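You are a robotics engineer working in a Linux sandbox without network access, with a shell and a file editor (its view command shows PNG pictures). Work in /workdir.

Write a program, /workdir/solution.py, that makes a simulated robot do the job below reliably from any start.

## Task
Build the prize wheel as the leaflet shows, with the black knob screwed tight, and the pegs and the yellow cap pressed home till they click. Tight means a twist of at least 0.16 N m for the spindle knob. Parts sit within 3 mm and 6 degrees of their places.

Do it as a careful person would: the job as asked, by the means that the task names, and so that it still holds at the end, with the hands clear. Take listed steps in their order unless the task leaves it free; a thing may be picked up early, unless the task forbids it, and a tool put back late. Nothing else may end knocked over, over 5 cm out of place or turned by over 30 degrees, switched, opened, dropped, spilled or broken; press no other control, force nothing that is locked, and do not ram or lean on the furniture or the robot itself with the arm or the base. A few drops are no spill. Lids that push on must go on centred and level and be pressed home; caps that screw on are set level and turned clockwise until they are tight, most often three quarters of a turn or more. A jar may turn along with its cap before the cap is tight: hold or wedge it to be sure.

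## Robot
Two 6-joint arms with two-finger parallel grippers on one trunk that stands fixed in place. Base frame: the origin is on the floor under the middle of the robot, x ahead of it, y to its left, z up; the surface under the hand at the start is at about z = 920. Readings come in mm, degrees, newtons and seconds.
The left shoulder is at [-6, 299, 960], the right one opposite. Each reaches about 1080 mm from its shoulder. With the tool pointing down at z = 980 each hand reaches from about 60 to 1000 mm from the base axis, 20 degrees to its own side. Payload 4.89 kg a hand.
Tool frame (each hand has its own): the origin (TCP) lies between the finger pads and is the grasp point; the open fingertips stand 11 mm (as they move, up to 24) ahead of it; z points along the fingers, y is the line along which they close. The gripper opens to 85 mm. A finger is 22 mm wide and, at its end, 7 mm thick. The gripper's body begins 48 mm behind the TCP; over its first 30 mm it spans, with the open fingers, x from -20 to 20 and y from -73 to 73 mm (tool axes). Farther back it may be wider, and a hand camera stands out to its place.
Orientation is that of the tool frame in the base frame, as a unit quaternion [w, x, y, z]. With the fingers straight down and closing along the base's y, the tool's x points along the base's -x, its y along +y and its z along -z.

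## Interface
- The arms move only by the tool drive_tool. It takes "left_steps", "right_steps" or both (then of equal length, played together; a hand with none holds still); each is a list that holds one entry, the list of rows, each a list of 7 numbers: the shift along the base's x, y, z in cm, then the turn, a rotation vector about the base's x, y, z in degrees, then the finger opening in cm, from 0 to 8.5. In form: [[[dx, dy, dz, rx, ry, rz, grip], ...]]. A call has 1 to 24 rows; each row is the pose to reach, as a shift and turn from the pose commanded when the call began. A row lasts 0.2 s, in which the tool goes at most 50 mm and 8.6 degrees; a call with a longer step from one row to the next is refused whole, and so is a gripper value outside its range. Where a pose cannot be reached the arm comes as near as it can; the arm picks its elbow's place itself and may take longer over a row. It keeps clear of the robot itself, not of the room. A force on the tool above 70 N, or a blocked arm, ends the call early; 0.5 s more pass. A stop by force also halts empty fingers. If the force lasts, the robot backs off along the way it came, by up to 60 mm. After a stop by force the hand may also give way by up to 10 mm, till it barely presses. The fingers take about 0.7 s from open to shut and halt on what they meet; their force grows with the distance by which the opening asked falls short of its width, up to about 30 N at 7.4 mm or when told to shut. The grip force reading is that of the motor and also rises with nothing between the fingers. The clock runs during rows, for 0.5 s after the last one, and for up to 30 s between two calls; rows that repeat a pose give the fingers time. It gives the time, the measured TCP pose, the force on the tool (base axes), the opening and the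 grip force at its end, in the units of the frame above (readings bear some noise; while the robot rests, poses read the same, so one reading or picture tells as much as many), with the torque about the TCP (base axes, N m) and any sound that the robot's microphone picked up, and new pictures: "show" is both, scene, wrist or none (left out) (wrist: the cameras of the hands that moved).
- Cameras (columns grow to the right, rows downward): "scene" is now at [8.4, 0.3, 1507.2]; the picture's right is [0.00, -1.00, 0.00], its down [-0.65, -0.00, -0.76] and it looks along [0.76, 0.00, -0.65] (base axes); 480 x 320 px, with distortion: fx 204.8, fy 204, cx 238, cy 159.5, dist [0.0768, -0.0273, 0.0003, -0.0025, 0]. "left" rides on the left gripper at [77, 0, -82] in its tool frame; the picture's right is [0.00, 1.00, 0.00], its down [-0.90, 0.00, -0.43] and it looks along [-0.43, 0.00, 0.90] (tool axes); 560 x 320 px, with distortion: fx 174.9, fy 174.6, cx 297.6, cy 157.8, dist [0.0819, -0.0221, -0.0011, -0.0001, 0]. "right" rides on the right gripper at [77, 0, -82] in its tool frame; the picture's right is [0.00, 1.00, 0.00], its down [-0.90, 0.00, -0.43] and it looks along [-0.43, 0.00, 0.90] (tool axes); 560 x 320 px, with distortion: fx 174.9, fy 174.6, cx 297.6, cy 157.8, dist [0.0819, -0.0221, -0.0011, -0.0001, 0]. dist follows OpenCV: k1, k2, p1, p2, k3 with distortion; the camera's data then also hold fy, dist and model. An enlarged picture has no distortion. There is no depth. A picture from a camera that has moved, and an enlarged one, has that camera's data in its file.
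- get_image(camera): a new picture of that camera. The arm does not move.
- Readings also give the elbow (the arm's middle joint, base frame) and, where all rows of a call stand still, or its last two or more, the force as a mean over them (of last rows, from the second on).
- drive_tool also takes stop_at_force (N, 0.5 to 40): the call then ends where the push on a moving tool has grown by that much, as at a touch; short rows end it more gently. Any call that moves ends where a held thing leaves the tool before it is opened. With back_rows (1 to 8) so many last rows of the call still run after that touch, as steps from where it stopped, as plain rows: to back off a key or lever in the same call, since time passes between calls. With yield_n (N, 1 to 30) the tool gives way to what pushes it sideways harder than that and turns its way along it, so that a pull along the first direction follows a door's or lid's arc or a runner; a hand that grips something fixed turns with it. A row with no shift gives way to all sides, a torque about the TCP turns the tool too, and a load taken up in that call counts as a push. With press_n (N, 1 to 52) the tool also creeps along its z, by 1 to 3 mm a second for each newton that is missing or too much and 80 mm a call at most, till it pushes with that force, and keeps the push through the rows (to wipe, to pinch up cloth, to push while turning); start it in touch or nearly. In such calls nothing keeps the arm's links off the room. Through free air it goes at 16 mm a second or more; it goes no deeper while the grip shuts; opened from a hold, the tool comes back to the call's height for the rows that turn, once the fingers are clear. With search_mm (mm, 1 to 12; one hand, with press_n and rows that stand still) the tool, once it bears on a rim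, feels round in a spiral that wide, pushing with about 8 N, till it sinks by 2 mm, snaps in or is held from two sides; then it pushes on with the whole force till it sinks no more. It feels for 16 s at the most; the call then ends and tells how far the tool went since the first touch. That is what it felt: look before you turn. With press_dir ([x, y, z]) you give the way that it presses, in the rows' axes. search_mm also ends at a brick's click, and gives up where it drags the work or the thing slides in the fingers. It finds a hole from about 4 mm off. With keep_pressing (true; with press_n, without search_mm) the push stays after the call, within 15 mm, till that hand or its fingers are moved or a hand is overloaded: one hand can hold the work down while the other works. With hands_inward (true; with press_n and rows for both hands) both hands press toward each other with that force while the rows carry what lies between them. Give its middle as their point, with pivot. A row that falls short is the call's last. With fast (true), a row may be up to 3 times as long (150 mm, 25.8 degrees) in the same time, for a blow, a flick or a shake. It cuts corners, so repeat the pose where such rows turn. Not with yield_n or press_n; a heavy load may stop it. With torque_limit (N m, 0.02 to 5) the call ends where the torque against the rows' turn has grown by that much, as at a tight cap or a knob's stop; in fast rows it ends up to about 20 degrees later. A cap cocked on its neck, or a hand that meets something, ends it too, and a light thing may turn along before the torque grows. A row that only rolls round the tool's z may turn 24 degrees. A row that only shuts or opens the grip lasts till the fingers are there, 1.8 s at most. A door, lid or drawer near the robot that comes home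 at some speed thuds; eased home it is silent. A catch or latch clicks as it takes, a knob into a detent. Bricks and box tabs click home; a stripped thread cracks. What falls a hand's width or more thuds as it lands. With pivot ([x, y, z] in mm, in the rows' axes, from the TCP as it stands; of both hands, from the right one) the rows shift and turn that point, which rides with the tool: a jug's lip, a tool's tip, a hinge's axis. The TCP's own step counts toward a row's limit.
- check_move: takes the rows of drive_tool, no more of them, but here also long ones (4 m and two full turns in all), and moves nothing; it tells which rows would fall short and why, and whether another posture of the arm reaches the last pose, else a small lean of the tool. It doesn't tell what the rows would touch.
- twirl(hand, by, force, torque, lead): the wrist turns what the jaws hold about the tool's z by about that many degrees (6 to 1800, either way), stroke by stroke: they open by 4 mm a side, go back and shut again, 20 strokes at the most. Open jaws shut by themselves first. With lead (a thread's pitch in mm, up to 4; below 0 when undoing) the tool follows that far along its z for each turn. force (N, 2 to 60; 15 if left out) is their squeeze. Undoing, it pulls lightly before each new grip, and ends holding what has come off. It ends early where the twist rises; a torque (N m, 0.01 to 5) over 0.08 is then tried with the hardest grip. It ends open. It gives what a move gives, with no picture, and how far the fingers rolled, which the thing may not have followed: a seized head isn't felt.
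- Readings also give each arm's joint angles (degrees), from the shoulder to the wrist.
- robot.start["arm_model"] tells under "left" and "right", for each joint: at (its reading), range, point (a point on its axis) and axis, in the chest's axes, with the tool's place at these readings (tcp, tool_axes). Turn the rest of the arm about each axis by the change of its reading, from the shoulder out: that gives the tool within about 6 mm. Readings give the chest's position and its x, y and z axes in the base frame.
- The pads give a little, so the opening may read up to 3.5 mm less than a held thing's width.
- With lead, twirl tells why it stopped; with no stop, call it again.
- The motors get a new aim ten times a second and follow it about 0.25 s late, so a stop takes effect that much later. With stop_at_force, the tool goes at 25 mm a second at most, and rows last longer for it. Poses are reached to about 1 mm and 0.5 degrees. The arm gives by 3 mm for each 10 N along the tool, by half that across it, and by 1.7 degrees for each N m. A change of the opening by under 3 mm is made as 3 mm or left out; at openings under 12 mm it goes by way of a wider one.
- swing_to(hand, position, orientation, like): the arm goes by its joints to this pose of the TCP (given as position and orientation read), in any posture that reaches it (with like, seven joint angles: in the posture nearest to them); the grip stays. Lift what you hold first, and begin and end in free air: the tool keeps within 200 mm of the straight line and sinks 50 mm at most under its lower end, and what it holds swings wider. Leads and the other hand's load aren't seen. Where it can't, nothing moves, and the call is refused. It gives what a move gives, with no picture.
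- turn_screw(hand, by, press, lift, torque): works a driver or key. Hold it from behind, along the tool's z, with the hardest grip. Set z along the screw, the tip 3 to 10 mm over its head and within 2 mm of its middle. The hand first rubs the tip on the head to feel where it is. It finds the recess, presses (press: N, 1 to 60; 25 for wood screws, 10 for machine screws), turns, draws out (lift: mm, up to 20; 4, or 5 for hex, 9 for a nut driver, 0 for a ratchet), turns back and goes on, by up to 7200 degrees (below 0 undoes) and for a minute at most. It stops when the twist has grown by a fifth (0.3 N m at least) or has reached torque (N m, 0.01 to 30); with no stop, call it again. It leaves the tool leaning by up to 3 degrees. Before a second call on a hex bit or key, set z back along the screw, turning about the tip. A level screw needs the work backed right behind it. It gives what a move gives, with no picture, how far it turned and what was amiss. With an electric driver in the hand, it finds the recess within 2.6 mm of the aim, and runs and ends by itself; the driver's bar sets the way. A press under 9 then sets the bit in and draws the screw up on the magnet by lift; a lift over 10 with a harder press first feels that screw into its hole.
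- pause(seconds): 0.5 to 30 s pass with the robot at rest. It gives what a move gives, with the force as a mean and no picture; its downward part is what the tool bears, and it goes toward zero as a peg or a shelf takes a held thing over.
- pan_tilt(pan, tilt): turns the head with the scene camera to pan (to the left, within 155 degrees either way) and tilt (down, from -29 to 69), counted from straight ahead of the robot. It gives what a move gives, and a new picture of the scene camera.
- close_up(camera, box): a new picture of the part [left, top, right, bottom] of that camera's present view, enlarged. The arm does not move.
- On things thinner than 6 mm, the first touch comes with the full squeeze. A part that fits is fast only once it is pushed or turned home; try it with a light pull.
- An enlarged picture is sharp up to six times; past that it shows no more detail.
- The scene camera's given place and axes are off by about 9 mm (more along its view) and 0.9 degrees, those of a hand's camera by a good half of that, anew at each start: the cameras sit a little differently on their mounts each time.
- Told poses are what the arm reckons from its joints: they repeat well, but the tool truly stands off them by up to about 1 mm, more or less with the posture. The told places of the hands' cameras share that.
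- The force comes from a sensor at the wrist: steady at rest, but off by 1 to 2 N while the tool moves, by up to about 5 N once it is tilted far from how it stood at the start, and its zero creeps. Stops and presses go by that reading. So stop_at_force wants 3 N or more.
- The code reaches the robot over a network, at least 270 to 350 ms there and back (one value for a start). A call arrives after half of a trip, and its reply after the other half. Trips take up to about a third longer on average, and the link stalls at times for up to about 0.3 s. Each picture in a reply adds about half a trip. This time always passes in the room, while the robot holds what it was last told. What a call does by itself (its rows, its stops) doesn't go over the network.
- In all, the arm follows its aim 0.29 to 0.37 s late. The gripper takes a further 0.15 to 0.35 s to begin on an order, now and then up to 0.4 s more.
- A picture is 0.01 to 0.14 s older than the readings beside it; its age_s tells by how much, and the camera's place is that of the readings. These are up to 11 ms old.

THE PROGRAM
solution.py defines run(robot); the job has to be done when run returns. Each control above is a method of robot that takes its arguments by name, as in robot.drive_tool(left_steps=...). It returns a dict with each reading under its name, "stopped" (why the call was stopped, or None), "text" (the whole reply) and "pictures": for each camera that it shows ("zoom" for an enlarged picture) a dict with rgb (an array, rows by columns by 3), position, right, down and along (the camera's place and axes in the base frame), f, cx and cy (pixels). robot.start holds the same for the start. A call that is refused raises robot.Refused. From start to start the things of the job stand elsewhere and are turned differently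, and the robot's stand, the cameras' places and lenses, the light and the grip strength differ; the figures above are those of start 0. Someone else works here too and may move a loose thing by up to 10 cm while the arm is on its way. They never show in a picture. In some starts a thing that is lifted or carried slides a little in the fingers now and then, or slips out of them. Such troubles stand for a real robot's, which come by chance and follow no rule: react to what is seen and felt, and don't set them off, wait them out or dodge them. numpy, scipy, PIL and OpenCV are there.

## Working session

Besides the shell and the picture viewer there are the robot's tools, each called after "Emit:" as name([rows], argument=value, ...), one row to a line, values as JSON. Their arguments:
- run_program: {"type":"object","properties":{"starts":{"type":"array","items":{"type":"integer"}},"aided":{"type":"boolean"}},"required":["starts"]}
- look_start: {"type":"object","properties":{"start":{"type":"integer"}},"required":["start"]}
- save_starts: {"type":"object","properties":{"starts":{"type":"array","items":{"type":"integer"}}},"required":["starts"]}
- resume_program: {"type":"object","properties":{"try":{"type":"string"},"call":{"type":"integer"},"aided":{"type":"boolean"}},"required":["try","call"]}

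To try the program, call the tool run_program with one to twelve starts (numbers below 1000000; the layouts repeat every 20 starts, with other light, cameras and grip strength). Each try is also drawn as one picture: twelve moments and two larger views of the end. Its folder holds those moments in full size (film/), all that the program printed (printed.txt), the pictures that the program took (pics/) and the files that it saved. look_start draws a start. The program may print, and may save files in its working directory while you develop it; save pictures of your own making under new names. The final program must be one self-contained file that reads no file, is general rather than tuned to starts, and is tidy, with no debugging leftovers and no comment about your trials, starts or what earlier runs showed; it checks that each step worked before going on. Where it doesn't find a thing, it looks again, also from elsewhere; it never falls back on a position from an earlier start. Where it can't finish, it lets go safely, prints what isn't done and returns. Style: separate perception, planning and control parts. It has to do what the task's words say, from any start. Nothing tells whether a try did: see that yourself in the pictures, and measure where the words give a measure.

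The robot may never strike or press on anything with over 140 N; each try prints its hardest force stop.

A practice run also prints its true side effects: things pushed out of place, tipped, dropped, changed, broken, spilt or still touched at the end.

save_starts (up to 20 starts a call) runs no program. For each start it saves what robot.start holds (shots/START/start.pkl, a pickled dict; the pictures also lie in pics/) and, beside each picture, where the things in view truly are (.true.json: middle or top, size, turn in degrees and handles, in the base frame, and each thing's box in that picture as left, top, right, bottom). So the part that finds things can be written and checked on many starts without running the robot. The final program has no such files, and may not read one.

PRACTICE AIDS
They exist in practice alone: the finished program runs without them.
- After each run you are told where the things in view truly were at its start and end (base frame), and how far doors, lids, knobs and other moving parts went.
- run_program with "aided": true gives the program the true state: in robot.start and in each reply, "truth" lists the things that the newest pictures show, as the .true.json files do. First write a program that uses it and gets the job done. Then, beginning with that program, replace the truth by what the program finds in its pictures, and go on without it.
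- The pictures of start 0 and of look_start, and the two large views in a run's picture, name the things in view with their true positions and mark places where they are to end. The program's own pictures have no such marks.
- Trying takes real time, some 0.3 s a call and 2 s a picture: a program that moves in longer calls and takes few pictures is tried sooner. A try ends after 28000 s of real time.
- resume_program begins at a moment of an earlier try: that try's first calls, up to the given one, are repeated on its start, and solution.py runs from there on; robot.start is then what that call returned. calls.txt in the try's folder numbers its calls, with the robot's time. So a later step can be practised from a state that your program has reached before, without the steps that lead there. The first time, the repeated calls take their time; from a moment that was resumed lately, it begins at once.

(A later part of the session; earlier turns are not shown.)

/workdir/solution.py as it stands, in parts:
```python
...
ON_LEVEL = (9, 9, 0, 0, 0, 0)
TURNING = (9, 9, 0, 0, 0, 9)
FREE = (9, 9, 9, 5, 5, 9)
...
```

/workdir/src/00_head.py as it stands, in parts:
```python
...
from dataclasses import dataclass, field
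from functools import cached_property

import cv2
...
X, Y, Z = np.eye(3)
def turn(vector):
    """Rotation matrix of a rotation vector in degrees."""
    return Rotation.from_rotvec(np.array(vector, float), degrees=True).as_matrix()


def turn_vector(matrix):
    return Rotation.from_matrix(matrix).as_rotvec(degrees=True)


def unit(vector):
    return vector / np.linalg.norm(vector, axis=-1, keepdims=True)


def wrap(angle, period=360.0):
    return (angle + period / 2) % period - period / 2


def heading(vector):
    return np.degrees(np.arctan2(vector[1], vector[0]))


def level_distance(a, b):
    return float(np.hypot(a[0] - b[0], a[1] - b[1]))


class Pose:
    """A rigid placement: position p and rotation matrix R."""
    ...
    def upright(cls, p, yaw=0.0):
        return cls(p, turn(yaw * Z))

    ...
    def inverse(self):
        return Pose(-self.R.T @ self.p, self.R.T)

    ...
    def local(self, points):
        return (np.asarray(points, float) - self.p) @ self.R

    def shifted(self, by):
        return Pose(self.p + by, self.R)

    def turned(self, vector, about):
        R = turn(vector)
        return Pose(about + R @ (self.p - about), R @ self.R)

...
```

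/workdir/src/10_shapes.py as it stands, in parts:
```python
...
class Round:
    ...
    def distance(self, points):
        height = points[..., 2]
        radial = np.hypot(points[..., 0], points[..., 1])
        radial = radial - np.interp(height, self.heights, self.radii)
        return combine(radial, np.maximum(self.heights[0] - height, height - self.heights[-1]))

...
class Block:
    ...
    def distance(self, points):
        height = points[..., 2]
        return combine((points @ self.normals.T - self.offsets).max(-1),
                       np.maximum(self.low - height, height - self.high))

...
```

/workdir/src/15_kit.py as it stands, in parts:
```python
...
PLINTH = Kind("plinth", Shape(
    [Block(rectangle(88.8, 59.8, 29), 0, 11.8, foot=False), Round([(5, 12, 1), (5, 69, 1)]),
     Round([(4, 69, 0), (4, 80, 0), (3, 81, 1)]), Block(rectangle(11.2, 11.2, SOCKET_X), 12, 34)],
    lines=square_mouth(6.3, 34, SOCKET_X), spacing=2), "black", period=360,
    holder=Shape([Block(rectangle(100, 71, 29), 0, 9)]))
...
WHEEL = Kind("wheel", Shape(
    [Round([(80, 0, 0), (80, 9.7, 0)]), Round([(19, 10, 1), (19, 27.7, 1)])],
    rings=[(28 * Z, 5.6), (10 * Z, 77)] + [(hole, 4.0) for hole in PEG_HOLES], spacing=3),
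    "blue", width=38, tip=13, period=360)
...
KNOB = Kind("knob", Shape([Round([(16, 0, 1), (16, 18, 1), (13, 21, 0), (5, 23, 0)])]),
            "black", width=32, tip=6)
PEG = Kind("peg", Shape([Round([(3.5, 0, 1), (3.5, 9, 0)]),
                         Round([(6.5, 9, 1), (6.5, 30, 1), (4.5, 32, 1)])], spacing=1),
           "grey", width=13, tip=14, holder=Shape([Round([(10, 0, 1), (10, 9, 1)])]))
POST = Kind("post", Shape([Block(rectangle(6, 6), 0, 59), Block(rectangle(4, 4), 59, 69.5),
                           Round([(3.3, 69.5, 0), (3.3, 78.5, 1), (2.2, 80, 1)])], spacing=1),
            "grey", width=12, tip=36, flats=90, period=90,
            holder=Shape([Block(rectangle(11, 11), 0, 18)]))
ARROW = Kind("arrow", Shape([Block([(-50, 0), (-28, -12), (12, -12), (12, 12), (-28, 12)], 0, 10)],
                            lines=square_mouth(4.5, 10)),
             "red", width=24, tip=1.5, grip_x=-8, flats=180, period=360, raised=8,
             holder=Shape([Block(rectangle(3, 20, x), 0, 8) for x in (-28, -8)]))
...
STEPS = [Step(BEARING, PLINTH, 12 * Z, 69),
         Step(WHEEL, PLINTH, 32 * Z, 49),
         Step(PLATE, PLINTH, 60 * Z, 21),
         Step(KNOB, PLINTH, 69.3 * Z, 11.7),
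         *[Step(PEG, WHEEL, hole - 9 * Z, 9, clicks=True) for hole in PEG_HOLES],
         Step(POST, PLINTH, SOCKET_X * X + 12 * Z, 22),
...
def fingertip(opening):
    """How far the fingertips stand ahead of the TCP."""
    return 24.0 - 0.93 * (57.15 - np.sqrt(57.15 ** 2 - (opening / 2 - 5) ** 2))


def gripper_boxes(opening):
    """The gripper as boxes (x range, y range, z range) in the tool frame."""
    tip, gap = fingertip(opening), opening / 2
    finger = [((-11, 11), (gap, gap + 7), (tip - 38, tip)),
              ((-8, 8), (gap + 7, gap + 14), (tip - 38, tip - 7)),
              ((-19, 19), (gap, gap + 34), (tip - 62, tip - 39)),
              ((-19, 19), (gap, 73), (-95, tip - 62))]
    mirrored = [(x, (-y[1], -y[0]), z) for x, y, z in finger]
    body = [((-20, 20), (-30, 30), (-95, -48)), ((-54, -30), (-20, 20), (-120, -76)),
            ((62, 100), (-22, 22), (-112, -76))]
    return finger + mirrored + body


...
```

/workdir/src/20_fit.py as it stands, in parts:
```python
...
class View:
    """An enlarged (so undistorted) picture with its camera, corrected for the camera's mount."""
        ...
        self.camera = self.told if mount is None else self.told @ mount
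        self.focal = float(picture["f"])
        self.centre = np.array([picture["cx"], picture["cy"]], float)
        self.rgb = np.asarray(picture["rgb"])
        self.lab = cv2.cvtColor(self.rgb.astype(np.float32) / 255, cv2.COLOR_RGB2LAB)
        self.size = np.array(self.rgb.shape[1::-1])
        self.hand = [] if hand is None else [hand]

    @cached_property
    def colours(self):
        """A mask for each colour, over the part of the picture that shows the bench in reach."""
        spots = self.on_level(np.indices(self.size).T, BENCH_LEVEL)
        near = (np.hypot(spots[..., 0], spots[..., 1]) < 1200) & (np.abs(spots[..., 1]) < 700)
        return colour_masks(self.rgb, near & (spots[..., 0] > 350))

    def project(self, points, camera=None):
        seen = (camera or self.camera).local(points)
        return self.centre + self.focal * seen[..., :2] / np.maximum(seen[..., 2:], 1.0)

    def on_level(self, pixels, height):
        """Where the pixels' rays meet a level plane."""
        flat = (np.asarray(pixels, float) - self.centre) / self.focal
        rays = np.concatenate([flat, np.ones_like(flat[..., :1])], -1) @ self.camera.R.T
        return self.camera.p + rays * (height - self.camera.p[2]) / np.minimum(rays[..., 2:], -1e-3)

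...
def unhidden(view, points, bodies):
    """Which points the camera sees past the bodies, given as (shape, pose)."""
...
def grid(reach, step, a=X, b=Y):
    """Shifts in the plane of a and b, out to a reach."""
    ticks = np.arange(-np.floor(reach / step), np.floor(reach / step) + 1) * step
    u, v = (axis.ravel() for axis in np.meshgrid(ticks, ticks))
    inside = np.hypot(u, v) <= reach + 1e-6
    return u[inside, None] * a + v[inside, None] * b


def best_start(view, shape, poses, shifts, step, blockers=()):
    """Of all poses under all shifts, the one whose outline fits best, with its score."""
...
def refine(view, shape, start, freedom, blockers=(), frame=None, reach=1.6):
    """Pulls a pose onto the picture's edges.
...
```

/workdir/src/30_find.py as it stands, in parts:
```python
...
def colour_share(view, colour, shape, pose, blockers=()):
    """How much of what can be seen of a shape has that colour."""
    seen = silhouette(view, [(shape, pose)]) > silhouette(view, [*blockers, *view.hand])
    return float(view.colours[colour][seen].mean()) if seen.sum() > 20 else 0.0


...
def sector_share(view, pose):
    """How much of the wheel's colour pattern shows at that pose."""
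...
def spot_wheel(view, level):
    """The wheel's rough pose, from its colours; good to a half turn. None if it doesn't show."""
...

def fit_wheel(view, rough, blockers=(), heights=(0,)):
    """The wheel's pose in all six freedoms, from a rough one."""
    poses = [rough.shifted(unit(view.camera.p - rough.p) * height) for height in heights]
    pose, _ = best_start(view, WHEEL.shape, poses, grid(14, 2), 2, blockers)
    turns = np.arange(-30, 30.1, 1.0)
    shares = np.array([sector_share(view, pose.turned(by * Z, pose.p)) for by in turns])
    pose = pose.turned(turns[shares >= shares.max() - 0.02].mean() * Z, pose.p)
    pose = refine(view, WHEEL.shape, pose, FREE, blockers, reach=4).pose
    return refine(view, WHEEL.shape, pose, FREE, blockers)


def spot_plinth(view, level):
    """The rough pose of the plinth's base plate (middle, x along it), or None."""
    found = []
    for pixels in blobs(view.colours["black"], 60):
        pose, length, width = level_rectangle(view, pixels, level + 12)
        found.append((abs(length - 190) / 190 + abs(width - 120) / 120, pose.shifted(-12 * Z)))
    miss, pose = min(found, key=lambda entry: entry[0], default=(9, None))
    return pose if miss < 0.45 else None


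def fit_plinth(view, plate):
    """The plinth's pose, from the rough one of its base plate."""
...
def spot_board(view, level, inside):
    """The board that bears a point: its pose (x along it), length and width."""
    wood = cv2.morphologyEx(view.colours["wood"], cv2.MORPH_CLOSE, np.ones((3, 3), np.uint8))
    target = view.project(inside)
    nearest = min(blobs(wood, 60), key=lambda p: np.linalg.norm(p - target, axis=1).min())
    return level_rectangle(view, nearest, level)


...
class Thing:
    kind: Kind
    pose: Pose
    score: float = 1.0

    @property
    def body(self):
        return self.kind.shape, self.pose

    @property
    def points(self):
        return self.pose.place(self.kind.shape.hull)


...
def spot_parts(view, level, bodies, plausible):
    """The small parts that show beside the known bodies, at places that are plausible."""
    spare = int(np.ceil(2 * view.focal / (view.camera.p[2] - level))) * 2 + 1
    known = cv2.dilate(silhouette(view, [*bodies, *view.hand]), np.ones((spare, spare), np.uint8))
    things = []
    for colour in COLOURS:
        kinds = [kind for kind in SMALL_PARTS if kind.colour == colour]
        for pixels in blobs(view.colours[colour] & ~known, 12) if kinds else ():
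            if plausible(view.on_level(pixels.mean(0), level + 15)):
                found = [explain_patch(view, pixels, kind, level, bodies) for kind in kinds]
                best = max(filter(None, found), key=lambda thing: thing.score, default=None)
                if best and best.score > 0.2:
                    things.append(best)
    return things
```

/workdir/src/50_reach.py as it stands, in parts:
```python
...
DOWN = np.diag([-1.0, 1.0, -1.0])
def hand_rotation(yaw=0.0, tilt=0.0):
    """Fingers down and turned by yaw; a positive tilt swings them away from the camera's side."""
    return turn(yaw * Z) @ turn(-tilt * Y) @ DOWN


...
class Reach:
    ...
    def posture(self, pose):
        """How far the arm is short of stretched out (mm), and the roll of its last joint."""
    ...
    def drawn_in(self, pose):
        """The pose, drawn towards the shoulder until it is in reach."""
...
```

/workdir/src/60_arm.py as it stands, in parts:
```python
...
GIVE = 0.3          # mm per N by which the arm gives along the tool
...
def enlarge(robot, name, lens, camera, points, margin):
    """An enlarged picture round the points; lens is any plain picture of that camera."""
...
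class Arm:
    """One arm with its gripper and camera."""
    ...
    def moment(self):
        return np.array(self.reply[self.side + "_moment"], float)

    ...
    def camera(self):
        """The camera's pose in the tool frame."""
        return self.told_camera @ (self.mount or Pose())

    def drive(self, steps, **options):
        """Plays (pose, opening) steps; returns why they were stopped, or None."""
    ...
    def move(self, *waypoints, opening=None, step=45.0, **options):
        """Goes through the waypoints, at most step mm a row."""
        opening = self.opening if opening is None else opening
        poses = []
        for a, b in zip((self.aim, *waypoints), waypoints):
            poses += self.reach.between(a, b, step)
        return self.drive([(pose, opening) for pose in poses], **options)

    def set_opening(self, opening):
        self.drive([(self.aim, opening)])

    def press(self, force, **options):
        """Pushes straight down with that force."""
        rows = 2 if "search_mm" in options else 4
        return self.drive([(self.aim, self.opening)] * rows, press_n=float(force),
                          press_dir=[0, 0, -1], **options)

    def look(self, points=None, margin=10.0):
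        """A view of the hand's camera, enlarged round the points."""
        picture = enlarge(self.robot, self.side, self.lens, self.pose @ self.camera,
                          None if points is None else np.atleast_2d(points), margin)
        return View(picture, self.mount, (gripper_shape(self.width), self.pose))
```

```bash
cd /workdir && python - <<'EOF'
s=open('src/10_shapes.py').read()
s=s.replace('''    @property
    def hull(self):''','''    @cached_property
    def hull(self):''')
open('src/10_shapes.py','w').write(s)
s=open('src/30_find.py').read()
a=s.index('def fit_wheel'); b=s.index('def spot_plinth')
s=s[:a]+'''def follow_sectors(view, pose):
    """The wheel's pose, turned until its colours lie as in the picture."""
    turns = np.arange(-60, 60.1, 1.0)
    shares = np.array([sector_share(view, pose.turned(by * Z, pose.p)) for by in turns])
    return pose.turned(turns[shares >= 0.97 * shares.max()].mean() * Z, pose.p)


def fit_wheel(view, rough, riders=(), heights=(0,)):
    """The wheel's pose in all six freedoms, from a rough one; riders are the bodies on it."""
    def carried(pose):
        return [(shape, pose @ rough.inverse() @ place) for shape, place in riders]

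    poses = [rough.shifted(unit(view.camera.p - rough.p) * height) for height in heights]
    pose = follow_sectors(view, best_start(view, WHEEL.shape, poses, grid(16, 2), 2)[0])
    pose = refine(view, WHEEL.shape, pose, FREE, carried(pose), reach=4).pose
    return refine(view, WHEEL.shape, pose, FREE, carried(pose))


'''+s[b:]
s=s.replace("best.score > 0.2","best.score > 0.43")
s=s.replace('''    score: float = 1.0

''','''    score: float = 1.0
    carrier: "Thing" = None

''')
s+='''

def fit_resting(view, thing, levels, blockers):
    """A close fit of a part that stands on one of the levels."""
    kind, matches = thing.kind, []
    middle = thing.pose.place(kind.height / 2 * Z)
    lean = 2 * (kind in (PEG, POST))
    for level in levels:
        centre = view.on_level(view.project(middle), level + kind.height / 2)
        pose = thing.pose.shifted(centre - middle)
        pose, _ = best_start(view, kind.shape, [pose], grid(4, 0.6), 0.6, blockers)
        matches.append(refine(view, kind.shape, pose, (9, 9, 0, lean, lean, 9 * bool(kind.period)),
                              blockers))
    return max(matches, key=lambda match: match.support)


def fit_held(view, kind, hand, held):
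    """The pose of the part in the fingers, which may have let it slide or swivel between them."""
    pose, across = hand @ held, hand.R[:, 1]
    ahead = unit(np.cross(across, pose.R[:, 2]))
    pads = Pose(hand.place(pad_middle(kind.width)), np.stack([ahead, across, np.cross(ahead, across)], 1))
    poses = [pose.turned(by * across, pads.p) for by in (0, -4, 4, -8, 8)]
    shifts = np.arange(-6, 6.1, 0.5)[:, None] * ahead
    start, _ = best_start(view, kind.shape, poses, shifts, 0.6)
    matches = [refine(view, kind.shape, first, (4, 1, 0, 0, 3, 0), frame=pads) for first in (pose, start)]
    return matches[int(matches[1].support > matches[0].support + 0.05)]


def fit_entry(view, carrier, step, blockers):
    """Where the step's part has to meet its carrier, and how well the picture shows that."""
    shape, pose = carrier.body
    entry = step.seat + step.depth * Z
    if carrier.kind is POST:
        pose, _ = best_start(view, shape, [pose], grid(2.5, 0.4), 0.4, blockers)
        match = refine(view, shape, pose, (2, 2, 0, 1, 1, 2), blockers, Pose(pose.place(entry)), 1.0)
    else:
        pose, _ = best_start(view, shape, [pose], grid(2.5, 0.4), 0.4, blockers)
        match = refine(view, shape, pose, (2, 2, 0, 0, 0, 0), blockers, reach=1.0)
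    return match.pose.place(entry), match.support
'''
open('src/30_find.py','w').write(s)
s=open('src/15_kit.py').read()
s=s.replace('''def gripper_boxes(opening):''','''def pad_middle(opening):
    """The middle of the square at the pads' end, in the tool frame."""
    return (fingertip(opening) - 11) * Z


def gripper_boxes(opening):''')
open('src/15_kit.py','w').write(s)
EOF
cat > src/40_world.py <<'EOF'


class World:
    """What is known of the bench: the board, what is built so far, and what still lies about."""

    def __init__(self):
        self.level = BENCH_LEVEL
        self.board = None           # pose, length, width
        self.built, self.loose, self.holders = [], [], []

    def part(self, kind):
        """The built part of that kind, or None."""
        return next((thing for thing in self.built if thing.kind is kind), None)

    def bodies(self, without=None, holders=True):
        things = [thing.body for thing in self.built + self.loose if thing is not without]
        return things + [(holder.kind.holder, holder.pose) for holder in self.holders if holders]

    def holder_of(self, thing):
        return next((holder for holder in self.holders if holder.kind is thing.kind
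                     and level_distance(holder.pose.p, thing.pose.p) < 8), None)

    def riders(self, carrier):
        return [thing for thing in self.built if thing.carrier is carrier]

    def shift(self, thing, pose):
        """Moves a built part, with all that it carries."""
        for rider in self.riders(thing):
            self.shift(rider, pose @ thing.pose.inverse() @ rider.pose)
        thing.pose = pose

    def beyond_board(self, point):
        """How far a point lies outside the board's outline (negative: inside)."""
        pose, length, width = self.board
        return float((np.abs(pose.local(point)[:2]) - [length / 2, width / 2]).max())

    def ceiling(self):
        """A height that clears everything on the board."""
        return max([self.level + 81] + [thing.points[:, 2].max() for thing in self.built]) + 16

    def place(self, thing, pose):
        """Notes a better pose for a loose part, and for the holder that it sits in."""
        holder = self.holder_of(thing)
        thing.pose = pose
        if holder and level_distance(holder.pose.p, pose.p) < 12:
            holder.pose = Pose.upright([*pose.p[:2], self.level], pose.yaw)

    def add(self, thing):
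        wanted = sum(step.kind is thing.kind for step in STEPS)
        if (thing.kind.holder and not self.holder_of(thing)
                and sum(holder.kind is thing.kind for holder in self.holders) < wanted):
            self.holders.append(Thing(thing.kind, Pose.upright([*thing.pose.p[:2], self.level],
                                                               thing.pose.yaw)))
        self.loose.append(thing)

    def notice(self, view):
        """Brings the loose parts in line with a picture."""
        found = []
        rough = None if self.part(WHEEL) else spot_wheel(view, self.level)
        if rough:
            match = fit_wheel(view, rough)
            if match.support > 0.6:
                yaw = wrap(match.pose.yaw - self.built[0].pose.yaw, 180) + self.built[0].pose.yaw
                found.append(Thing(WHEEL, Pose.upright([*match.pose.p[:2], self.level], yaw)))
                self.loose = [thing for thing in self.loose if thing.kind is not WHEEL
                              or level_distance(thing.pose.p, match.pose.p) < 10]
        large = self.built + (found or [thing for thing in self.loose if thing.kind is WHEEL])
        found += spot_parts(view, self.level, [thing.body for thing in large],
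                            lambda point: self.beyond_board(point) < 30)
        for old in list(self.loose):
            new = next((thing for thing in found if thing.kind is old.kind
                        and level_distance(thing.pose.p, old.pose.p) < 10), None)
            if new:
                found.remove(new)
                self.place(old, new.pose)
            elif self.is_gone(view, old):
                self.loose.remove(old)
        for thing in found:
            self.add(thing)

    def is_gone(self, view, thing):
        """Whether the picture shows the part's place clearly, and not the part."""
        top = thing.points[thing.points[:, 2] > thing.points[:, 2].max() - 3]
        blockers = [*self.bodies(without=thing, holders=False), *view.hand]
        return (unhidden(view, top, blockers).all()
                and colour_share(view, thing.kind.colour, *thing.body) < 0.04)
EOF
cat > src/55_plan.py <<'EOF'


LOOK_RISE = 45.0        # how far above its grip the hand looks at a part
PEEK_RISE = 70.0        # how far above its carrier a part is held for a look, at the most
LEAST_ROOM = 1.0


@lru_cache(maxsize=None)
def gripper_points(opening):
    """Points over the gripper's faces, in the tool frame."""
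    clouds = []
    for box in gripper_boxes(opening):
        spacing = 4 if box[2][1] > -20 else 8
        ticks = [np.linspace(low, high, 2 + int((high - low) / spacing)) for low, high in box]
        points = np.stack(np.meshgrid(*ticks), -1).reshape(-1, 3)
        clouds.append(points[np.isclose(points[:, :, None], box).any((1, 2))])
    return np.vstack(clouds)


def room(hand, opening, bodies):
    """The least gap between the gripper and the bodies as it comes down to a pose, up to 10 mm."""
    points, least = hand.place(gripper_points(round(opening))), 10.0
    for shape, pose in bodies:
        hull = pose.place(shape.hull)
        near = points[(points[:, :2] > hull.min(0)[:2] - 10).all(1) & (points < hull.max(0) + 10).all(1)]
        if len(near):
            least = min(least, shape.distance(pose.local(np.vstack([near, near + 20 * Z]))).min())
    return least


@dataclass
class Grip:
    """How a hand takes a part: turned by yaw against it, tilted, and opened so far before."""
    side: str
    yaw: float
    tilt: float
    opening: float

    def hand(self, kind, pose):
        R, angle = hand_rotation(pose.yaw + self.yaw, self.tilt), np.radians(self.tilt)
        height = kind.tip + 11 * (np.cos(angle) + abs(np.sin(angle)))
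        return Pose(pose.place([kind.grip_x, 0, height]) - R @ pad_middle(kind.width), R)


def look_rise(kind):
    return max(LOOK_RISE, kind.height - kind.tip + 20)


def strain(reach, hand, rise):
    """A cost for working at a pose and up to rise above it; infinite if it is out of reach."""
    (spare, roll), (high_spare, _) = reach.posture(hand), reach.posture(hand.shifted(rise * Z))
    spare = min(spare, high_spare)
    if spare < 12 or abs(roll) > reach.roll_limit:
        return np.inf
    return 0.008 * abs(roll) + 0.05 * max(45 - spare, 0) + 0.004 * level_distance(hand.p, reach.base)


def crowding(hand, opening, bodies):
    gap = room(hand, opening, bodies)
    return np.inf if gap < LEAST_ROOM else 0.8 * max(6 - gap, 0)


def cheapest(options, extra):
    """Of (cost, option) pairs the one that costs least with extra(option), which is slow, added."""
    best = (np.inf, None)
    for cost, option in sorted(options, key=lambda entry: entry[0]):
        if cost >= best[0]:
            break
        best = min(best, (cost + extra(option), option), key=lambda entry: entry[0])
    return best


def seat_pose(world, step, spin=0.0):
    carrier = world.part(step.carrier).pose
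    return Pose.upright(carrier.place(step.seat), carrier.yaw + spin)


def plan_spin(world, step, reach, held):
    """How to turn the held part against its carrier, so that the hand can seat it: cost, spin."""
    kind, bodies = step.kind, world.bodies()
    hands = {spin: seat_pose(world, step, spin) @ held.inverse()
             for spin in np.arange(0, 360, kind.period or 15)}
    rise = max(step.depth + 0.6 * PEEK_RISE, world.ceiling() - seat_pose(world, step).p[2])
    return cheapest([(strain(reach, hand, rise), spin) for spin, hand in hands.items()],
                    lambda spin: crowding(hands[spin], kind.width + 10, bodies))


def plan_grip(world, step, thing, reaches, surcharge):
    """The best grip for taking a part to its seat: cost, grip. surcharge(grip) adds to the cost."""
    kind, bodies = thing.kind, world.bodies(without=thing, holders=False)
    bodies += [(holder.kind.holder, holder.pose) for holder in world.holders
               if holder is not world.holder_of(thing)]
    tilts = (0,) if kind is KNOB else (0, -10, 10, -20, 20, -30, 30)
    options = []
    for side, yaw, tilt in product(reaches, np.arange(0, 360, kind.flats or 15), tilts):
        for gap in (7.0, 3.5):
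            grip = Grip(side, yaw, tilt, kind.width + 2 * gap)
            cost = strain(reaches[side], grip.hand(kind, thing.pose), look_rise(kind) + 25)
            options.append((cost + 0.12 * abs(tilt) + 0.5 * (7 - gap) + surcharge(grip), grip))
    seatings = {}

    def extra(grip):
        hand = grip.hand(kind, thing.pose)
        cost = crowding(hand, grip.opening, bodies)
        key = (grip.side, grip.tilt, grip.yaw if kind.period else 0)
        if cost < np.inf and key not in seatings:
            seatings[key] = plan_spin(world, step, reaches[grip.side], hand.inverse() @ thing.pose)[0]
        return cost + seatings.get(key, np.inf)

    return cheapest(options, extra)


def route(reach, start, goal, ceiling, load):
    """Waypoints up, across and down that keep the load (points in the tool frame) over the ceiling."""
    if level_distance(start.p, goal.p) < 8 and np.linalg.norm(turn_vector(goal.R @ start.R.T)) < 8:
        return [goal]
    up, over = (reach.drawn_in(pose.shifted(max(ceiling - pose.place(load)[:, 2].min(), 0) * Z))
                for pose in (start, goal))
    return [up, up, over, over, goal]


def vantage(reach, camera, target, distance, yaw=0.0, tilt=0.0, aim=(-0.2, 0.0)):
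    """A hand pose from which its camera sees the target that far off, in a direction of the tool."""
    R = hand_rotation(reach.heading(Pose(target, DOWN)) + yaw, tilt)
    return reach.drawn_in(Pose(target - R @ (distance * unit(np.array([*aim, 1])) + camera.p), R))


def peek_rise(step, entry, shape, camera_above):
    """How high over the entry the part is held so that it no longer hides it from the camera."""
    marks = np.array([[7, 0, 0], [-7, 0, 0], [0, 7, 0], [0, -7, 0]])
    for rise in np.arange(12, PEEK_RISE + 1, 4):
        spots = entry.R.T @ (marks.T - rise * Z[:, None])
        rays = spots.T[:, None] + np.linspace(0, 1, 80)[:, None] * (camera_above - spots.T)[:, None]
        if shape.distance(rays).min() > 0.5:
            return rise
    return 25.0
EOF
cat > src/70_job.py <<'EOF'


# ======================================================================================
# The job
# ======================================================================================

OPEN = 85.0
PITCH = 1.25            # of the spindle's thread
TIGHT = 0.27            # N m to which the knob is screwed
CALIBRATION_VIEWS = [dict(distance=225, aim=(-0.3, 0)), dict(distance=225, yaw=-70, aim=(-0.3, 0.3)),
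                     dict(distance=245, tilt=28, aim=(-0.05, 0)),
                     dict(distance=225, yaw=70, aim=(-0.3, -0.3))]


class Setback(Exception):
    """Something went wrong that another go may mend."""


def around(point, reach):
    return point + reach * np.array([X + Y, X - Y, Y - X, -X - Y])


class Builder:
    def __init__(self, robot):
        self.robot, self.world = robot, World()
        self.arms = {side: Arm(robot, side) for side in ("left", "right")}
        self.arm = None             # the one at work; the other is parked
        self.levels = {}            # the board's height as each calibrated hand measures it
        self.holding = None         # the part in the fingers, with its pose in the tool frame
        self.surveys = [0, 0]       # how often each half of the board was looked over
        self.done = 0

    # ---- moving about

    def travel(self, goal, opening=None):
        """Takes the working hand to a pose, over everything on the board."""
        arm = self.arm
        load = gripper_points(round(arm.width))
        if self.holding:
            load = np.vstack([load, self.holding.points])
        *approach, last = route(arm.reach, arm.aim, goal, self.world.ceiling(), load)
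        if arm.move(*approach, last, opening=opening, step=36.0 if self.holding else 45.0):
            raise Setback("the hand was stopped on its way")
        self.check_hold()

    def check_hold(self):
        if self.holding and abs(self.arm.width - self.holding.kind.width) > 4.5:
            kind, self.holding = self.holding.kind, None
            raise Setback(f"the {kind.name} is not in the fingers")

    def park(self):
        if self.arm:
            outward = np.sign(self.arm.reach.base[1])
            self.travel(Pose(self.arm.reach.base + [385, 150 * outward, 240], DOWN), OPEN)
        self.arm = None

    def use(self, side):
        """Puts that arm to work, with its camera calibrated and its own measure of the plinth."""
        if self.arm is self.arms[side]:
            return
        self.park()
        self.arm = self.arms[side]
        try:
            if side not in self.levels:
                self.calibrate()
            self.world.level = self.levels[side]
            if self.world.built:
                plinth = self.world.built[0]
                self.world.shift(plinth, Pose([*plinth.pose.p[:2], self.world.level], plinth.pose.R))
                self.look_from(plinth.pose.place(25 * X + 30 * Z), 250)
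                self.inspect()
        except Setback:
            self.park()
            raise

    def nearest_side(self, point):
        return min(self.arms, key=lambda side: level_distance(self.arms[side].reach.base, point))

    def look_from(self, target, distance, **how):
        self.travel(vantage(self.arm.reach, self.arm.camera, target, distance, **how), OPEN)

    # ---- finding things

    def scan_bench(self):
        """A view of the head's camera in which the wheel and the plinth show."""
        for pan, tilt, reach in ((0, 38, 400), (0, 40, 900), (25, 38, 500), (-25, 38, 500)):
            lens = self.robot.pan_tilt(pan=pan, tilt=tilt)["pictures"]["scene"]
            ahead = turn(pan * Z) @ (750 * X) + BENCH_LEVEL * Z
            view = View(enlarge(self.robot, "scene", lens, View(lens).told,
                                ahead + reach * np.array([Y, -Y]), 60))
            if spot_wheel(view, BENCH_LEVEL) and spot_plinth(view, BENCH_LEVEL):
                return view
        raise Setback("the kit is not to be seen")

    def find_kit(self):
        world = self.world
        for self.arm in self.arms.values():
            self.park()
        scene = self.scan_bench()
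        world.loose = [Thing(WHEEL, spot_wheel(scene, BENCH_LEVEL))]
        self.use(self.nearest_side(world.loose[0].pose.p))
        rough = spot_plinth(scene, world.level)
        for yaw in (0, 60, -60):
            self.look_from(rough.p, 260, yaw=yaw)
            view = self.arm.look(around(rough.p, 110), 15)
            plate = spot_plinth(view, world.level)
            match = plate and fit_plinth(view, plate)
            if match and match.support > 0.6:
                break
        else:
            raise Setback("the plinth is not to be seen")
        board, length, width = spot_board(scene, world.level, rough.p)
        world.board = (board.shifted(plate.p - rough.p), length, width)
        world.built = [Thing(PLINTH, match.pose)]
        world.holders = [Thing(PLINTH, match.pose)]
        world.loose = []

    def calibrate(self):
        """Measures how the working hand's camera sits on its mount, by four views of the wheel."""
        arm, world = self.arm, self.world
        wheel = next(thing for thing in world.built + world.loose if thing.kind is WHEEL)
        riders = [thing.body for thing in world.riders(wheel)]
        if wheel in world.loose:
            self.look_from(wheel.pose.p, 330)
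            view = arm.look(around(wheel.pose.p, 170))
            rough = spot_wheel(view, world.level)
            if not rough:
                raise Setback("the wheel is not to be seen")
            wheel.pose = fit_wheel(view, rough, heights=(-10, 0, 10, 20, 30, 40)).pose
            wheel.pose = Pose.upright(wheel.pose.p, wheel.pose.yaw)
            world.level = wheel.pose.p[2]
        views, matches = [], []
        for how in CALIBRATION_VIEWS:
            self.look_from(wheel.pose.place(10 * Z), **how)
            views.append(arm.look(wheel.points, 14))
            matches.append(fit_wheel(views[-1], wheel.pose, riders, (-10, 0, 10)))
            if matches[-1].support < 0.55:
                raise Setback("the wheel is not where it was")
        mount, pose, disagreement = calibrate(views, matches, wheel.pose)
        if disagreement > 1.0:
            raise Setback("the views of the wheel disagree")
        arm.mount = mount
        self.levels[arm.side] = pose.p[2] - (wheel.pose.p[2] - world.level)

    def search(self, kind):
        """Looks the board over, from ever other places, until a part of that kind is known."""
        world = self.world
        board, length, width = world.board
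        halves = [board.place(way * length / 4 * X) for way in (-1, 1)]
        for yaw, tilt in ((0, 0), (150, -10), (-75, 0), (75, 0)):
            order = sorted(range(2), key=lambda k: (self.surveys[k],
                                                    level_distance(halves[k], self.arm.pose.p)))
            for k in order:
                if any(thing.kind is kind for thing in world.loose):
                    return
                self.use(self.nearest_side(halves[k]))
                self.look_from(halves[k], 335, yaw=yaw, tilt=tilt, aim=(-0.16, 0))
                world.notice(self.arm.look(around(halves[k], 150), 10))
                self.surveys[k] += 1
        if not any(thing.kind is kind for thing in world.loose):
            raise Setback(f"no {kind.name} is to be seen")

    def inspect(self):
        """Looks at what is built, and follows the plinth and the wheel; returns the view."""
        world = self.world
        plinth, wheel = world.built[0], world.part(WHEEL)
        view = self.arm.look(np.vstack([thing.points for thing in world.built]), 5)
        match = refine(view, *plinth.body, TURNING, world.bodies(plinth, holders=False), reach=3)
        if match.support > 0.6:
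            world.shift(plinth, match.pose)
        if wheel:
            blockers = world.bodies(wheel, holders=False)
            pose = refine(view, WHEEL.shape, follow_sectors(view, wheel.pose), TURNING, blockers, reach=3)
            match = refine(view, WHEEL.shape, pose.pose, TURNING, blockers)
            if match.support > 0.6:
                world.shift(wheel, match.pose)
        return view

    # ---- taking a part

    def choose(self, step, failed):
        """The part to take for a step, and the grip."""
        def surcharge(grip):
            alike = sum(other.side == grip.side and abs(wrap(other.yaw - grip.yaw, 180)) < 20
                        for other in failed)
            return 3.0 * alike + 1.5 * (grip.side != self.arm.side)

        self.search(step.kind)
        reaches = {side: arm.reach for side, arm in self.arms.items()}
        things = sorted((thing for thing in self.world.loose if thing.kind is step.kind),
                        key=lambda thing: level_distance(thing.pose.p, self.world.built[0].pose.p))
        for thing in things:
            cost, grip = plan_grip(self.world, step, thing, reaches, surcharge)
            if cost < np.inf:
                return thing, grip
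        raise Setback(f"the {step.kind.name} is out of reach or hemmed in")

    def approach(self, step, failed):
        """Brings the open hand over a part, and measures that from there."""
        world, kind = self.world, step.kind
        thing, grip = self.choose(step, failed)
        for _ in range(5):
            self.use(grip.side)
            self.travel(grip.hand(kind, thing.pose).shifted(look_rise(kind) * Z), grip.opening)
            expected, first = thing.pose, grip
            world.notice(self.arm.look(around(thing.pose.p, 70), 15))
            if thing not in world.loose or crowding(grip.hand(kind, thing.pose), grip.opening,
                                                    world.obstacles(thing)) > 3:
                thing, grip = self.choose(step, failed)
            if grip == first and level_distance(thing.pose.p, expected.p) < 15:
                break
        view = self.arm.look(thing.points, 6)
        holder = world.holder_of(thing)
        blockers = world.bodies(thing, holders=False) + [(kind.holder, holder.pose)] * bool(holder)
        match = fit_resting(view, thing, {world.level, world.level + kind.raised}, blockers)
        if match.support < 0.5:
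            world.loose.remove(thing)
            raise Setback(f"the {kind.name} is not where it was")
        world.place(thing, match.pose)
        return thing, grip

    def pick(self, step, failed):
        thing, grip = self.approach(step, failed)
        arm, kind = self.arm, step.kind
        failed.append(grip)
        hand = grip.hand(kind, thing.pose)
        arm.move(hand.shifted((kind.height - kind.tip + 6) * Z))
        if arm.move(hand, step=5.0, stop_at_force=5.0):
            raise Setback(f"the fingers met something on the way to the {kind.name}")
        arm.set_opening(0.0)
        self.world.loose.remove(thing)
        self.holding = Thing(kind, between_pads(kind, arm.pose.inverse() @ thing.pose))
        self.check_hold()
        failed.pop()
        arm.move(arm.aim.shifted(24 * Z), step=8.0)
        self.check_hold()

    # ---- putting it in

    def aim(self, step):
        """Holds the part over its place and measures both; returns the pose to seat it in."""
        arm, world, held = self.arm, self.world, self.holding
        cost, spin = plan_spin(world, step, arm.reach, held.pose)
        if cost == np.inf:
            raise Setback(f"the hand can't bring the {step.kind.name} to its place")
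        seat, carrier = seat_pose(world, step, spin), world.part(step.carrier)
        entry = seat.shifted(step.depth * Z)
        rise = peek_rise(step, entry, step.kind.shape, held.pose.local(arm.camera.p))
        self.travel(arm.reach.drawn_in(entry.shifted(rise * Z) @ held.pose.inverse()))
        view = arm.look(np.vstack([arm.pose.place(held.points), around(entry.p, 6)]), 4)
        match = fit_held(view, step.kind, arm.pose, held.pose)
        if match.support > 0.45:
            held.pose = arm.pose.inverse() @ match.pose
        blockers = [*world.bodies(carrier, holders=False), (step.kind.shape, arm.pose @ held.pose)]
        point, support = fit_entry(view, carrier, step, blockers)
        return seat.shifted(point - entry.p) if support > 0.45 else seat

    def gap(self, seat, rest):
        """How far the held part is above its seat; rest is the force reading in free air."""
        arm = self.arm
        give = GIVE * (1 + arm.pose.R[2, 2] ** 2) / 2
        return (arm.pose @ self.holding.pose).p[2] + give * (arm.force - rest)[2] - seat.p[2]

    def lower(self, height, **options):
        """Lowers the hand by a height, until it touches."""
        self.arm.move(self.arm.aim.shifted(-height * Z), stop_at_force=6.0, **options)
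        self.check_hold()

    def push(self, force, **options):
        self.arm.press(force, **options)
        self.check_hold()

    def unload(self, rest):
        """Lets the push go that the hand puts on the part."""
        load = self.arm.force - rest
        if np.linalg.norm(load) > 3:
            self.arm.move(self.arm.aim.shifted(load * GIVE * [0.5, 0.5, 1]))

    def slide_on(self, step, seat, rest):
        """Lowers a loosely fitting part to its seat, feeling for the way where it catches."""
        for _ in range(4):
            gap = self.gap(seat, rest)
            if gap > step.depth:
                self.lower(gap - step.depth + 5, step=2.0)
                gap = self.gap(seat, rest)
            if gap < step.depth - 3.5:
                self.lower(gap + 2.5, step=4.0)
                gap = self.gap(seat, rest)
            if gap > 1.6:
                self.push(9.0)
                gap = self.gap(seat, rest)
            if gap <= 1.6:
                return True
            self.push(10.0, search_mm=3.0)
            self.unload(rest)
        return self.gap(seat, rest) <= 1.6

    def click_in(self, step, seat, rest):
        """Sets a part in its hole or on its pin, and presses it until it clicks."""
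        self.arm.clicked = False
        self.lower(self.gap(seat, rest) - step.depth + 8, step=1.5)
        self.push(8.0)
        sag = 2.3 * (step.carrier is WHEEL)
        if self.gap(seat, rest) > step.depth - sag - 1.7:
            return False
        for force in (22.0, 36.0, 50.0):
            if not self.arm.clicked:
                self.push(force)
        return self.arm.clicked

    def screw_on(self, step, seat, rest):
        """Sets the knob on the thread and turns it clockwise, stroke by stroke, until it is tight."""
        arm = self.arm
        self.lower(self.gap(seat, rest) - step.depth + 9, step=2.0)
        self.push(5.0)
        if self.gap(seat, rest) > step.depth - 2:
            return False
        for _ in range(14):
            swing = min(arm.reach.posture(arm.aim)[1] + arm.reach.roll_limit - 22, 300)
            if arm.roll(-swing, -PITCH * swing / 360, torque_limit=0.12):
                if self.gap(seat, rest) < 1.5:
                    return self.tighten()
            arm.set_opening(step.kind.width + 10)
            arm.roll(arm.reach.roll_limit - 8 - arm.reach.posture(arm.aim)[1])
            arm.set_opening(0.0)
            self.check_hold()
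        return False

    def tighten(self):
        arm = self.arm
        arm.set_opening(KNOB.width + 10)
        arm.roll(40 - arm.reach.posture(arm.aim)[1])
        arm.set_opening(0.0)
        free = arm.moment[2]
        for _ in range(6):
            twist = arm.moment[2] - free
            if abs(twist) > 0.85 * TIGHT:
                return True
            arm.roll(-30, row=2.0, torque_limit=max(TIGHT - abs(twist), 0.05))
        return False

    def insert(self, step):
        """Seats the held part, lets it go and checks it."""
        arm, world, kind = self.arm, self.world, step.kind
        way = self.screw_on if kind is KNOB else self.click_in if step.clicks else self.slide_on
        for _ in range(5):
            seat = self.aim(step)
            hover = seat.shifted((step.depth + 3) * Z) @ self.holding.pose.inverse()
            arm.move(hover, step=15.0)
            arm.settle(hover)
            rest = arm.force
            if way(step, seat, rest):
                break
            self.unload(rest)
            arm.move(hover.shifted(10 * Z), step=10.0)
            self.check_hold()
        else:
            raise Setback(f"the {kind.name} won't go in")
        self.unload(rest)
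        if step.carrier is WHEEL:
            seat = self.square_wheel(seat)
        self.let_go()
        thing = Thing(kind, seat, carrier=world.part(step.carrier))
        world.built.append(thing)
        view = self.inspect()
        match = refine(view, *thing.body, TURNING if kind.period else ON_LEVEL,
                       world.bodies(thing, holders=False), reach=3)
        if match.support < 0.4 or level_distance(match.pose.p, thing.pose.p) > 4:
            world.built.remove(thing)
            raise Setback(f"the {kind.name} is not in its place")
        if kind is POST:
            thing.pose = Pose.upright(seat.p, seat.yaw - round(wrap(seat.yaw - thing.carrier.pose.yaw) / 90) * 90)

    def square_wheel(self, seat):
        """Turns the wheel by the held peg until it stands as in the leaflet; returns the peg's pose."""
        arm, world = self.arm, self.world
        wheel, plinth = world.part(WHEEL), world.built[0]
        square = Pose.upright(wheel.pose.p, plinth.pose.yaw)
        goal = square.place(wheel.pose.local(seat.p))
        now = (arm.pose @ self.holding.pose).p
        arm.move(arm.aim.shifted((goal - now) * [1, 1, 0] + 1.5 * Z), step=2.0)
        world.shift(wheel, square)
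        return Pose(goal, seat.R)

    def let_go(self):
        """Opens the fingers a little, and lifts them clear."""
        arm = self.arm
        arm.set_opening(min(arm.width + 11, OPEN))
        self.holding = None
        self.lift_clear()

    def lift_clear(self):
        arm = self.arm
        lowest = arm.aim.place(gripper_points(round(arm.width)))[:, 2].min()
        rise = max(self.world.ceiling() + 15 - lowest, 0)
        arm.move(arm.aim.shifted(min(rise, 30) * Z), arm.reach.drawn_in(arm.aim.shifted(rise * Z)), step=20.0)

    # ---- the whole

    def persist(self, action, goes):
        for go in range(goes):
            try:
                return action()
            except Setback as setback:
                print(f"Setback: {setback}.")
                if go == goes - 1:
                    raise
                if self.arm and not self.holding:
                    self.let_go()

    def mount(self, step, failed):
        if not self.holding:
            self.pick(step, failed)
        self.insert(step)

    def build(self):
        self.persist(self.find_kit, 3)
        for step in STEPS:
            failed = []
            self.persist(lambda: self.mount(step, failed), 5)
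            self.done += 1
        self.park()


def run(robot):
    builder = Builder(robot)
    try:
        builder.build()
        print("The prize wheel is built.")
    except (Setback, robot.Refused) as trouble:
        print(f"Stopped: {trouble}. Not done:", ", ".join(step.kind.name for step in STEPS[builder.done:]))
EOF
python - <<'EOF'
import re
s=open('/workdir/src/00_head.py').read()
s=s.replace("from functools import cached_property\n","from functools import cached_property, lru_cache\nfrom itertools import product\n")
open('/workdir/src/00_head.py','w').write(s)
s=open('/workdir/src/40_world.py').read()
s=s.replace('''    def riders(self''','''    def obstacles(self, thing):
        """What a hand that takes the part has to keep clear of."""
        return self.bodies(thing, holders=False) + [
            (holder.kind.holder, holder.pose) for holder in self.holders
            if holder is not self.holder_of(thing)]

    def riders(self''')
open('/workdir/src/40_world.py','w').write(s)
s=open('/workdir/src/55_plan.py').read()
s=s.replace('''    kind, bodies = thing.kind, world.bodies(without=thing, holders=False)
    bodies += [(holder.kind.holder, holder.pose) for holder in world.holders
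               if holder is not world.holder_of(thing)]
''','''    kind, bodies = thing.kind, world.obstacles(thing)
''')
s=s.replace('''def look_rise(kind):''','''def between_pads(kind, held):
    """A part's pose in the tool frame once the pads have centred and squared it."""
    axis = held.R[:, 2]
    held = held.turned(np.degrees(np.cross(axis, axis * [1, 0, 1])), pad_middle(kind.width))
    if kind.flats:
        held = held.turned(-wrap(heading(held.R[1, [1, 0]] * [1, -1]), 90) * held.R[:, 2], held.p)
    return held.shifted(-held.p[1] * Y)


def look_rise(kind):''')
open('/workdir/src/55_plan.py','w').write(s)
s=open('/workdir/src/60_arm.py').read()
s=s.replace('''    def set_opening(self, opening):''','''    def settle(self, pose):
        """Takes up what is left of the way to a pose."""
        for _ in range(2):
            if np.linalg.norm((self.pose.p - pose.p)[:2]) > 0.2:
                self.aim = self.pose
                self.drive([(pose, self.opening)])

    def roll(self, angle, rise=0.0, row=23.0, **options):
        """Turns the plumb tool about its own axis, anticlockwise as seen from above."""
        count = max(int(np.ceil(abs(angle) / row)), 1)
        shares = np.arange(1, count + 1) / count
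        rows = [[0.0, 0.0, float(rise * s / 10), 0.0, 0.0, float(angle * s), self.opening / 10]
                for s in shares]
        self.reply = self.robot.drive_tool(**{self.side + "_steps": [rows]}, **options)
        goal = self.aim.turned(angle * Z, self.aim.p).shifted(rise * Z)
        self.aim = self.pose if self.reply["stopped"] else goal
        return self.reply["stopped"]

    def set_opening(self, opening):''')
open('/workdir/src/60_arm.py','w').write(s)
EOF
cat > /tmp/a.py <<'EOF'
import glob
exec(''.join(open(f).read() for f in sorted(glob.glob('/workdir/src/*.py'))))
np.set_printoptions(precision=2,suppress=True)
for kind,yaw,tilt in ((POST,90,20),(POST,0,0),(ARROW,180,-20),(PEG,45,10)):
    pose=Pose.upright([700,0,940],10); g=Grip('left',yaw,tilt,30); hand=g.hand(kind,pose)
    true=hand.inverse()@pose
    off=hand.inverse()@pose.turned([0,0,3*bool(kind.flats)],pose.p).turned(hand.R[:,0]*1,hand.p).shifted(hand.R[:,1]*.7)
    h=between_pads(kind,off); print(kind.name,h.p-true.p,turn_vector(h.R@true.R.T))
EOF
python /tmp/a.py
```

```text
post [-0.    0.   -0.01] [-1.82  0.   -5.  ]
post [ 0.    0.   -0.01] [ 0.  0. -6.]
arrow [ 0.   -0.   -0.01] [ 2.29 -0.   -6.28]
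peg [-0.    0.   -0.01] [0.03 0.   0.17]
```

```bash
cd /workdir && python - <<'EOF'
s=open('src/55_plan.py').read()
s=s.replace("held.turned(-wrap(heading(held.R[1, [1, 0]] * [1, -1]), 90)","held.turned(wrap(heading(held.R[1, [1, 0]] * [1, -1]), 90)")
open('src/55_plan.py','w').write(s)
s=open('src/70_job.py').read()
a=s.index("        if kind is POST:\n            thing.pose = Pose.upright(seat.p"); b=s.index("    def square_wheel")
s=s[:a]+"\n"+s[b:]
s=s.replace('''        thing = Thing(kind, seat, carrier=world.part(step.carrier))
''','''        carrier = world.part(step.carrier)
        thing = Thing(kind, Pose.upright(seat.p, carrier.pose.yaw), carrier=carrier)
''')
open('src/70_job.py','w').write(s)
EOF
python /tmp/a.py
cat > dev/logger.py <<'EOF'


# ---- development logger (not part of the final program)
import pickle as _pickle, traceback as _tb, sys as _sys
class _Logged:
    def __init__(s,robot):
        s._r=robot; s.start=robot.start; s.Refused=robot.Refused; s.log=[]; s.last=robot.start; s.notes=[]; s.pics=0; s.trace=open('trace.txt','w')
    def __getattr__(s,name):
        def call(**k):
            r=getattr(s._r,name)(**k)
            if 'left_position' in r: s.last=r
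            s.log.append((name,k,{a:b for a,b in r.items()},{a:b for a,b in s.last.items() if a not in('pictures','text','truth')}))
            who=[f.name for f in _tb.extract_stack()[:-1] if f.name not in('<module>','run','<lambda>','persist','build','drive','move','mount','enlarge','look','w')][-3:]
            if name=='close_up': s.pics+=1; s.say('pic',s.pics-1,k['camera'],'/'.join(who))
            elif name=='drive_tool':
                h='left' if 'left_steps' in k else 'right'
                s.say('/'.join(who),h[0],'t',r['t'],'p',r[h+'_position'],'F',r[h+'_contact_force'],'Mz',r[h+'_moment'][2],'w',r[h+'_grip_width'],{a:b for a,b in k.items() if 'steps' not in a and a!='press_dir'} or '',(r['stopped'] or '')[:120].split('): ')[-1][:70],r.get('heard',''))
            return r
        return call
    def say(s,*a): print(len(s.log),*a,file=s.trace,flush=True)
    def save(s):
        out=[]
        for n,k,r,last in s.log:
            r=dict(r)
            r['pictures']={c:{a:b for a,b in p.items() if a!='rgb'} for c,p in r.get('pictures',{}).items()}
            out.append((n,k,r,last))
        _pickle.dump((s.start,out,s.notes),open('log2.pkl','wb'))
_KINDS=(PLINTH,WHEEL)+SMALL_PARTS
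_refine=refine
def refine(view,shape,start,freedom,blockers=(),frame=None,reach=1.6):
    m=_refine(view,shape,start,freedom,blockers,frame,reach)
    name=next((k.name for k in _KINDS if k.shape is shape),None); by=_sys._getframe(1).f_code.co_name
    if by=='<listcomp>': by=_sys._getframe(2).f_code.co_name
    if name and by!='explain_patch':
        bl=[(next((k.name for k in _KINDS if k.shape is s),None) or next(('holder '+k.name for k in _KINDS if k.holder is s),None),p.p,p.R) for s,p in blockers]
        LOG.notes.append(dict(pic=view.index,by=by,name=name,start=(start.p,start.R),pose=(m.pose.p,m.pose.R),support=m.support,camera=(view.camera.p,view.camera.R),blockers=bl))
        LOG.say('   fit',by,name,'pic',view.index,m.pose.p.round(2),turn_vector(m.pose.R).round(1),'d',(m.pose.p-start.p).round(2),round(m.support,2))
    return m
_vinit=View.__init__
def _vi(self,*a,**k):
    _vinit(self,*a,**k); self.index=LOG.pics-1
View.__init__=_vi
def _traced(owner,name,show):
    f=getattr(owner,name) if owner else globals()[name]
    def w(*a,**k):
        r=f(*a,**k); LOG.say('  >',name,show(a,r)); return r
    setattr(owner,name,w) if owner else globals().__setitem__(name,w)
_traced(Builder,'gap',lambda a,r:round(r,2))
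_traced(Builder,'aim',lambda a,r:(r.p.round(2),round(r.yaw,1),'held',a[0].holding.pose.p.round(2)))
_traced(None,'plan_grip',lambda a,r:(a[2].kind.name,round(r[0],1),r[1]))
_traced(None,'calibrate',lambda a,r:(r[0].p.round(2),turn_vector(r[0].R).round(2),r[1].p.round(2),round(r[2],2)))
_traced(World,'notice',lambda a,r:' '.join('%s(%d,%d,%d)%.2f'%(t.kind.name[:5],*t.pose.p,t.score) for t in a[0].loose))
_sinit=Setback.__init__
def _si(self,*a): _sinit(self,*a); LOG.say('!!! SETBACK',*a)
Setback.__init__=_si
_run=run
def run(robot):
    global LOG
    LOG=_Logged(robot)
    try: _run(LOG)
    except Exception: print(_tb.format_exc())
    finally: LOG.save(); print('t',LOG.last['t'])
EOF
cat > mk.sh <<'EOF'
#!/bin/bash
cd /workdir; if [ "$1" = final ]; then cat src/*.py > solution.py; else cat src/*.py dev/logger.py > solution.py; fi; python -m py_compile solution.py && wc -l solution.py
EOF
chmod +x mk.sh; ./mk.sh; python -m pyflakes solution.py 2>&1 | head
```

```text
post [-0.    0.   -0.01] [ 0.  0. -0.]
post [ 0.    0.   -0.01] [ 0.  0. -0.]
arrow [ 0.   -0.   -0.01] [ 0. -0.  0.]
peg [-0.    0.   -0.01] [0.03 0.   0.17]
1651 solution.py
python3.13: No module named pyflakes
```

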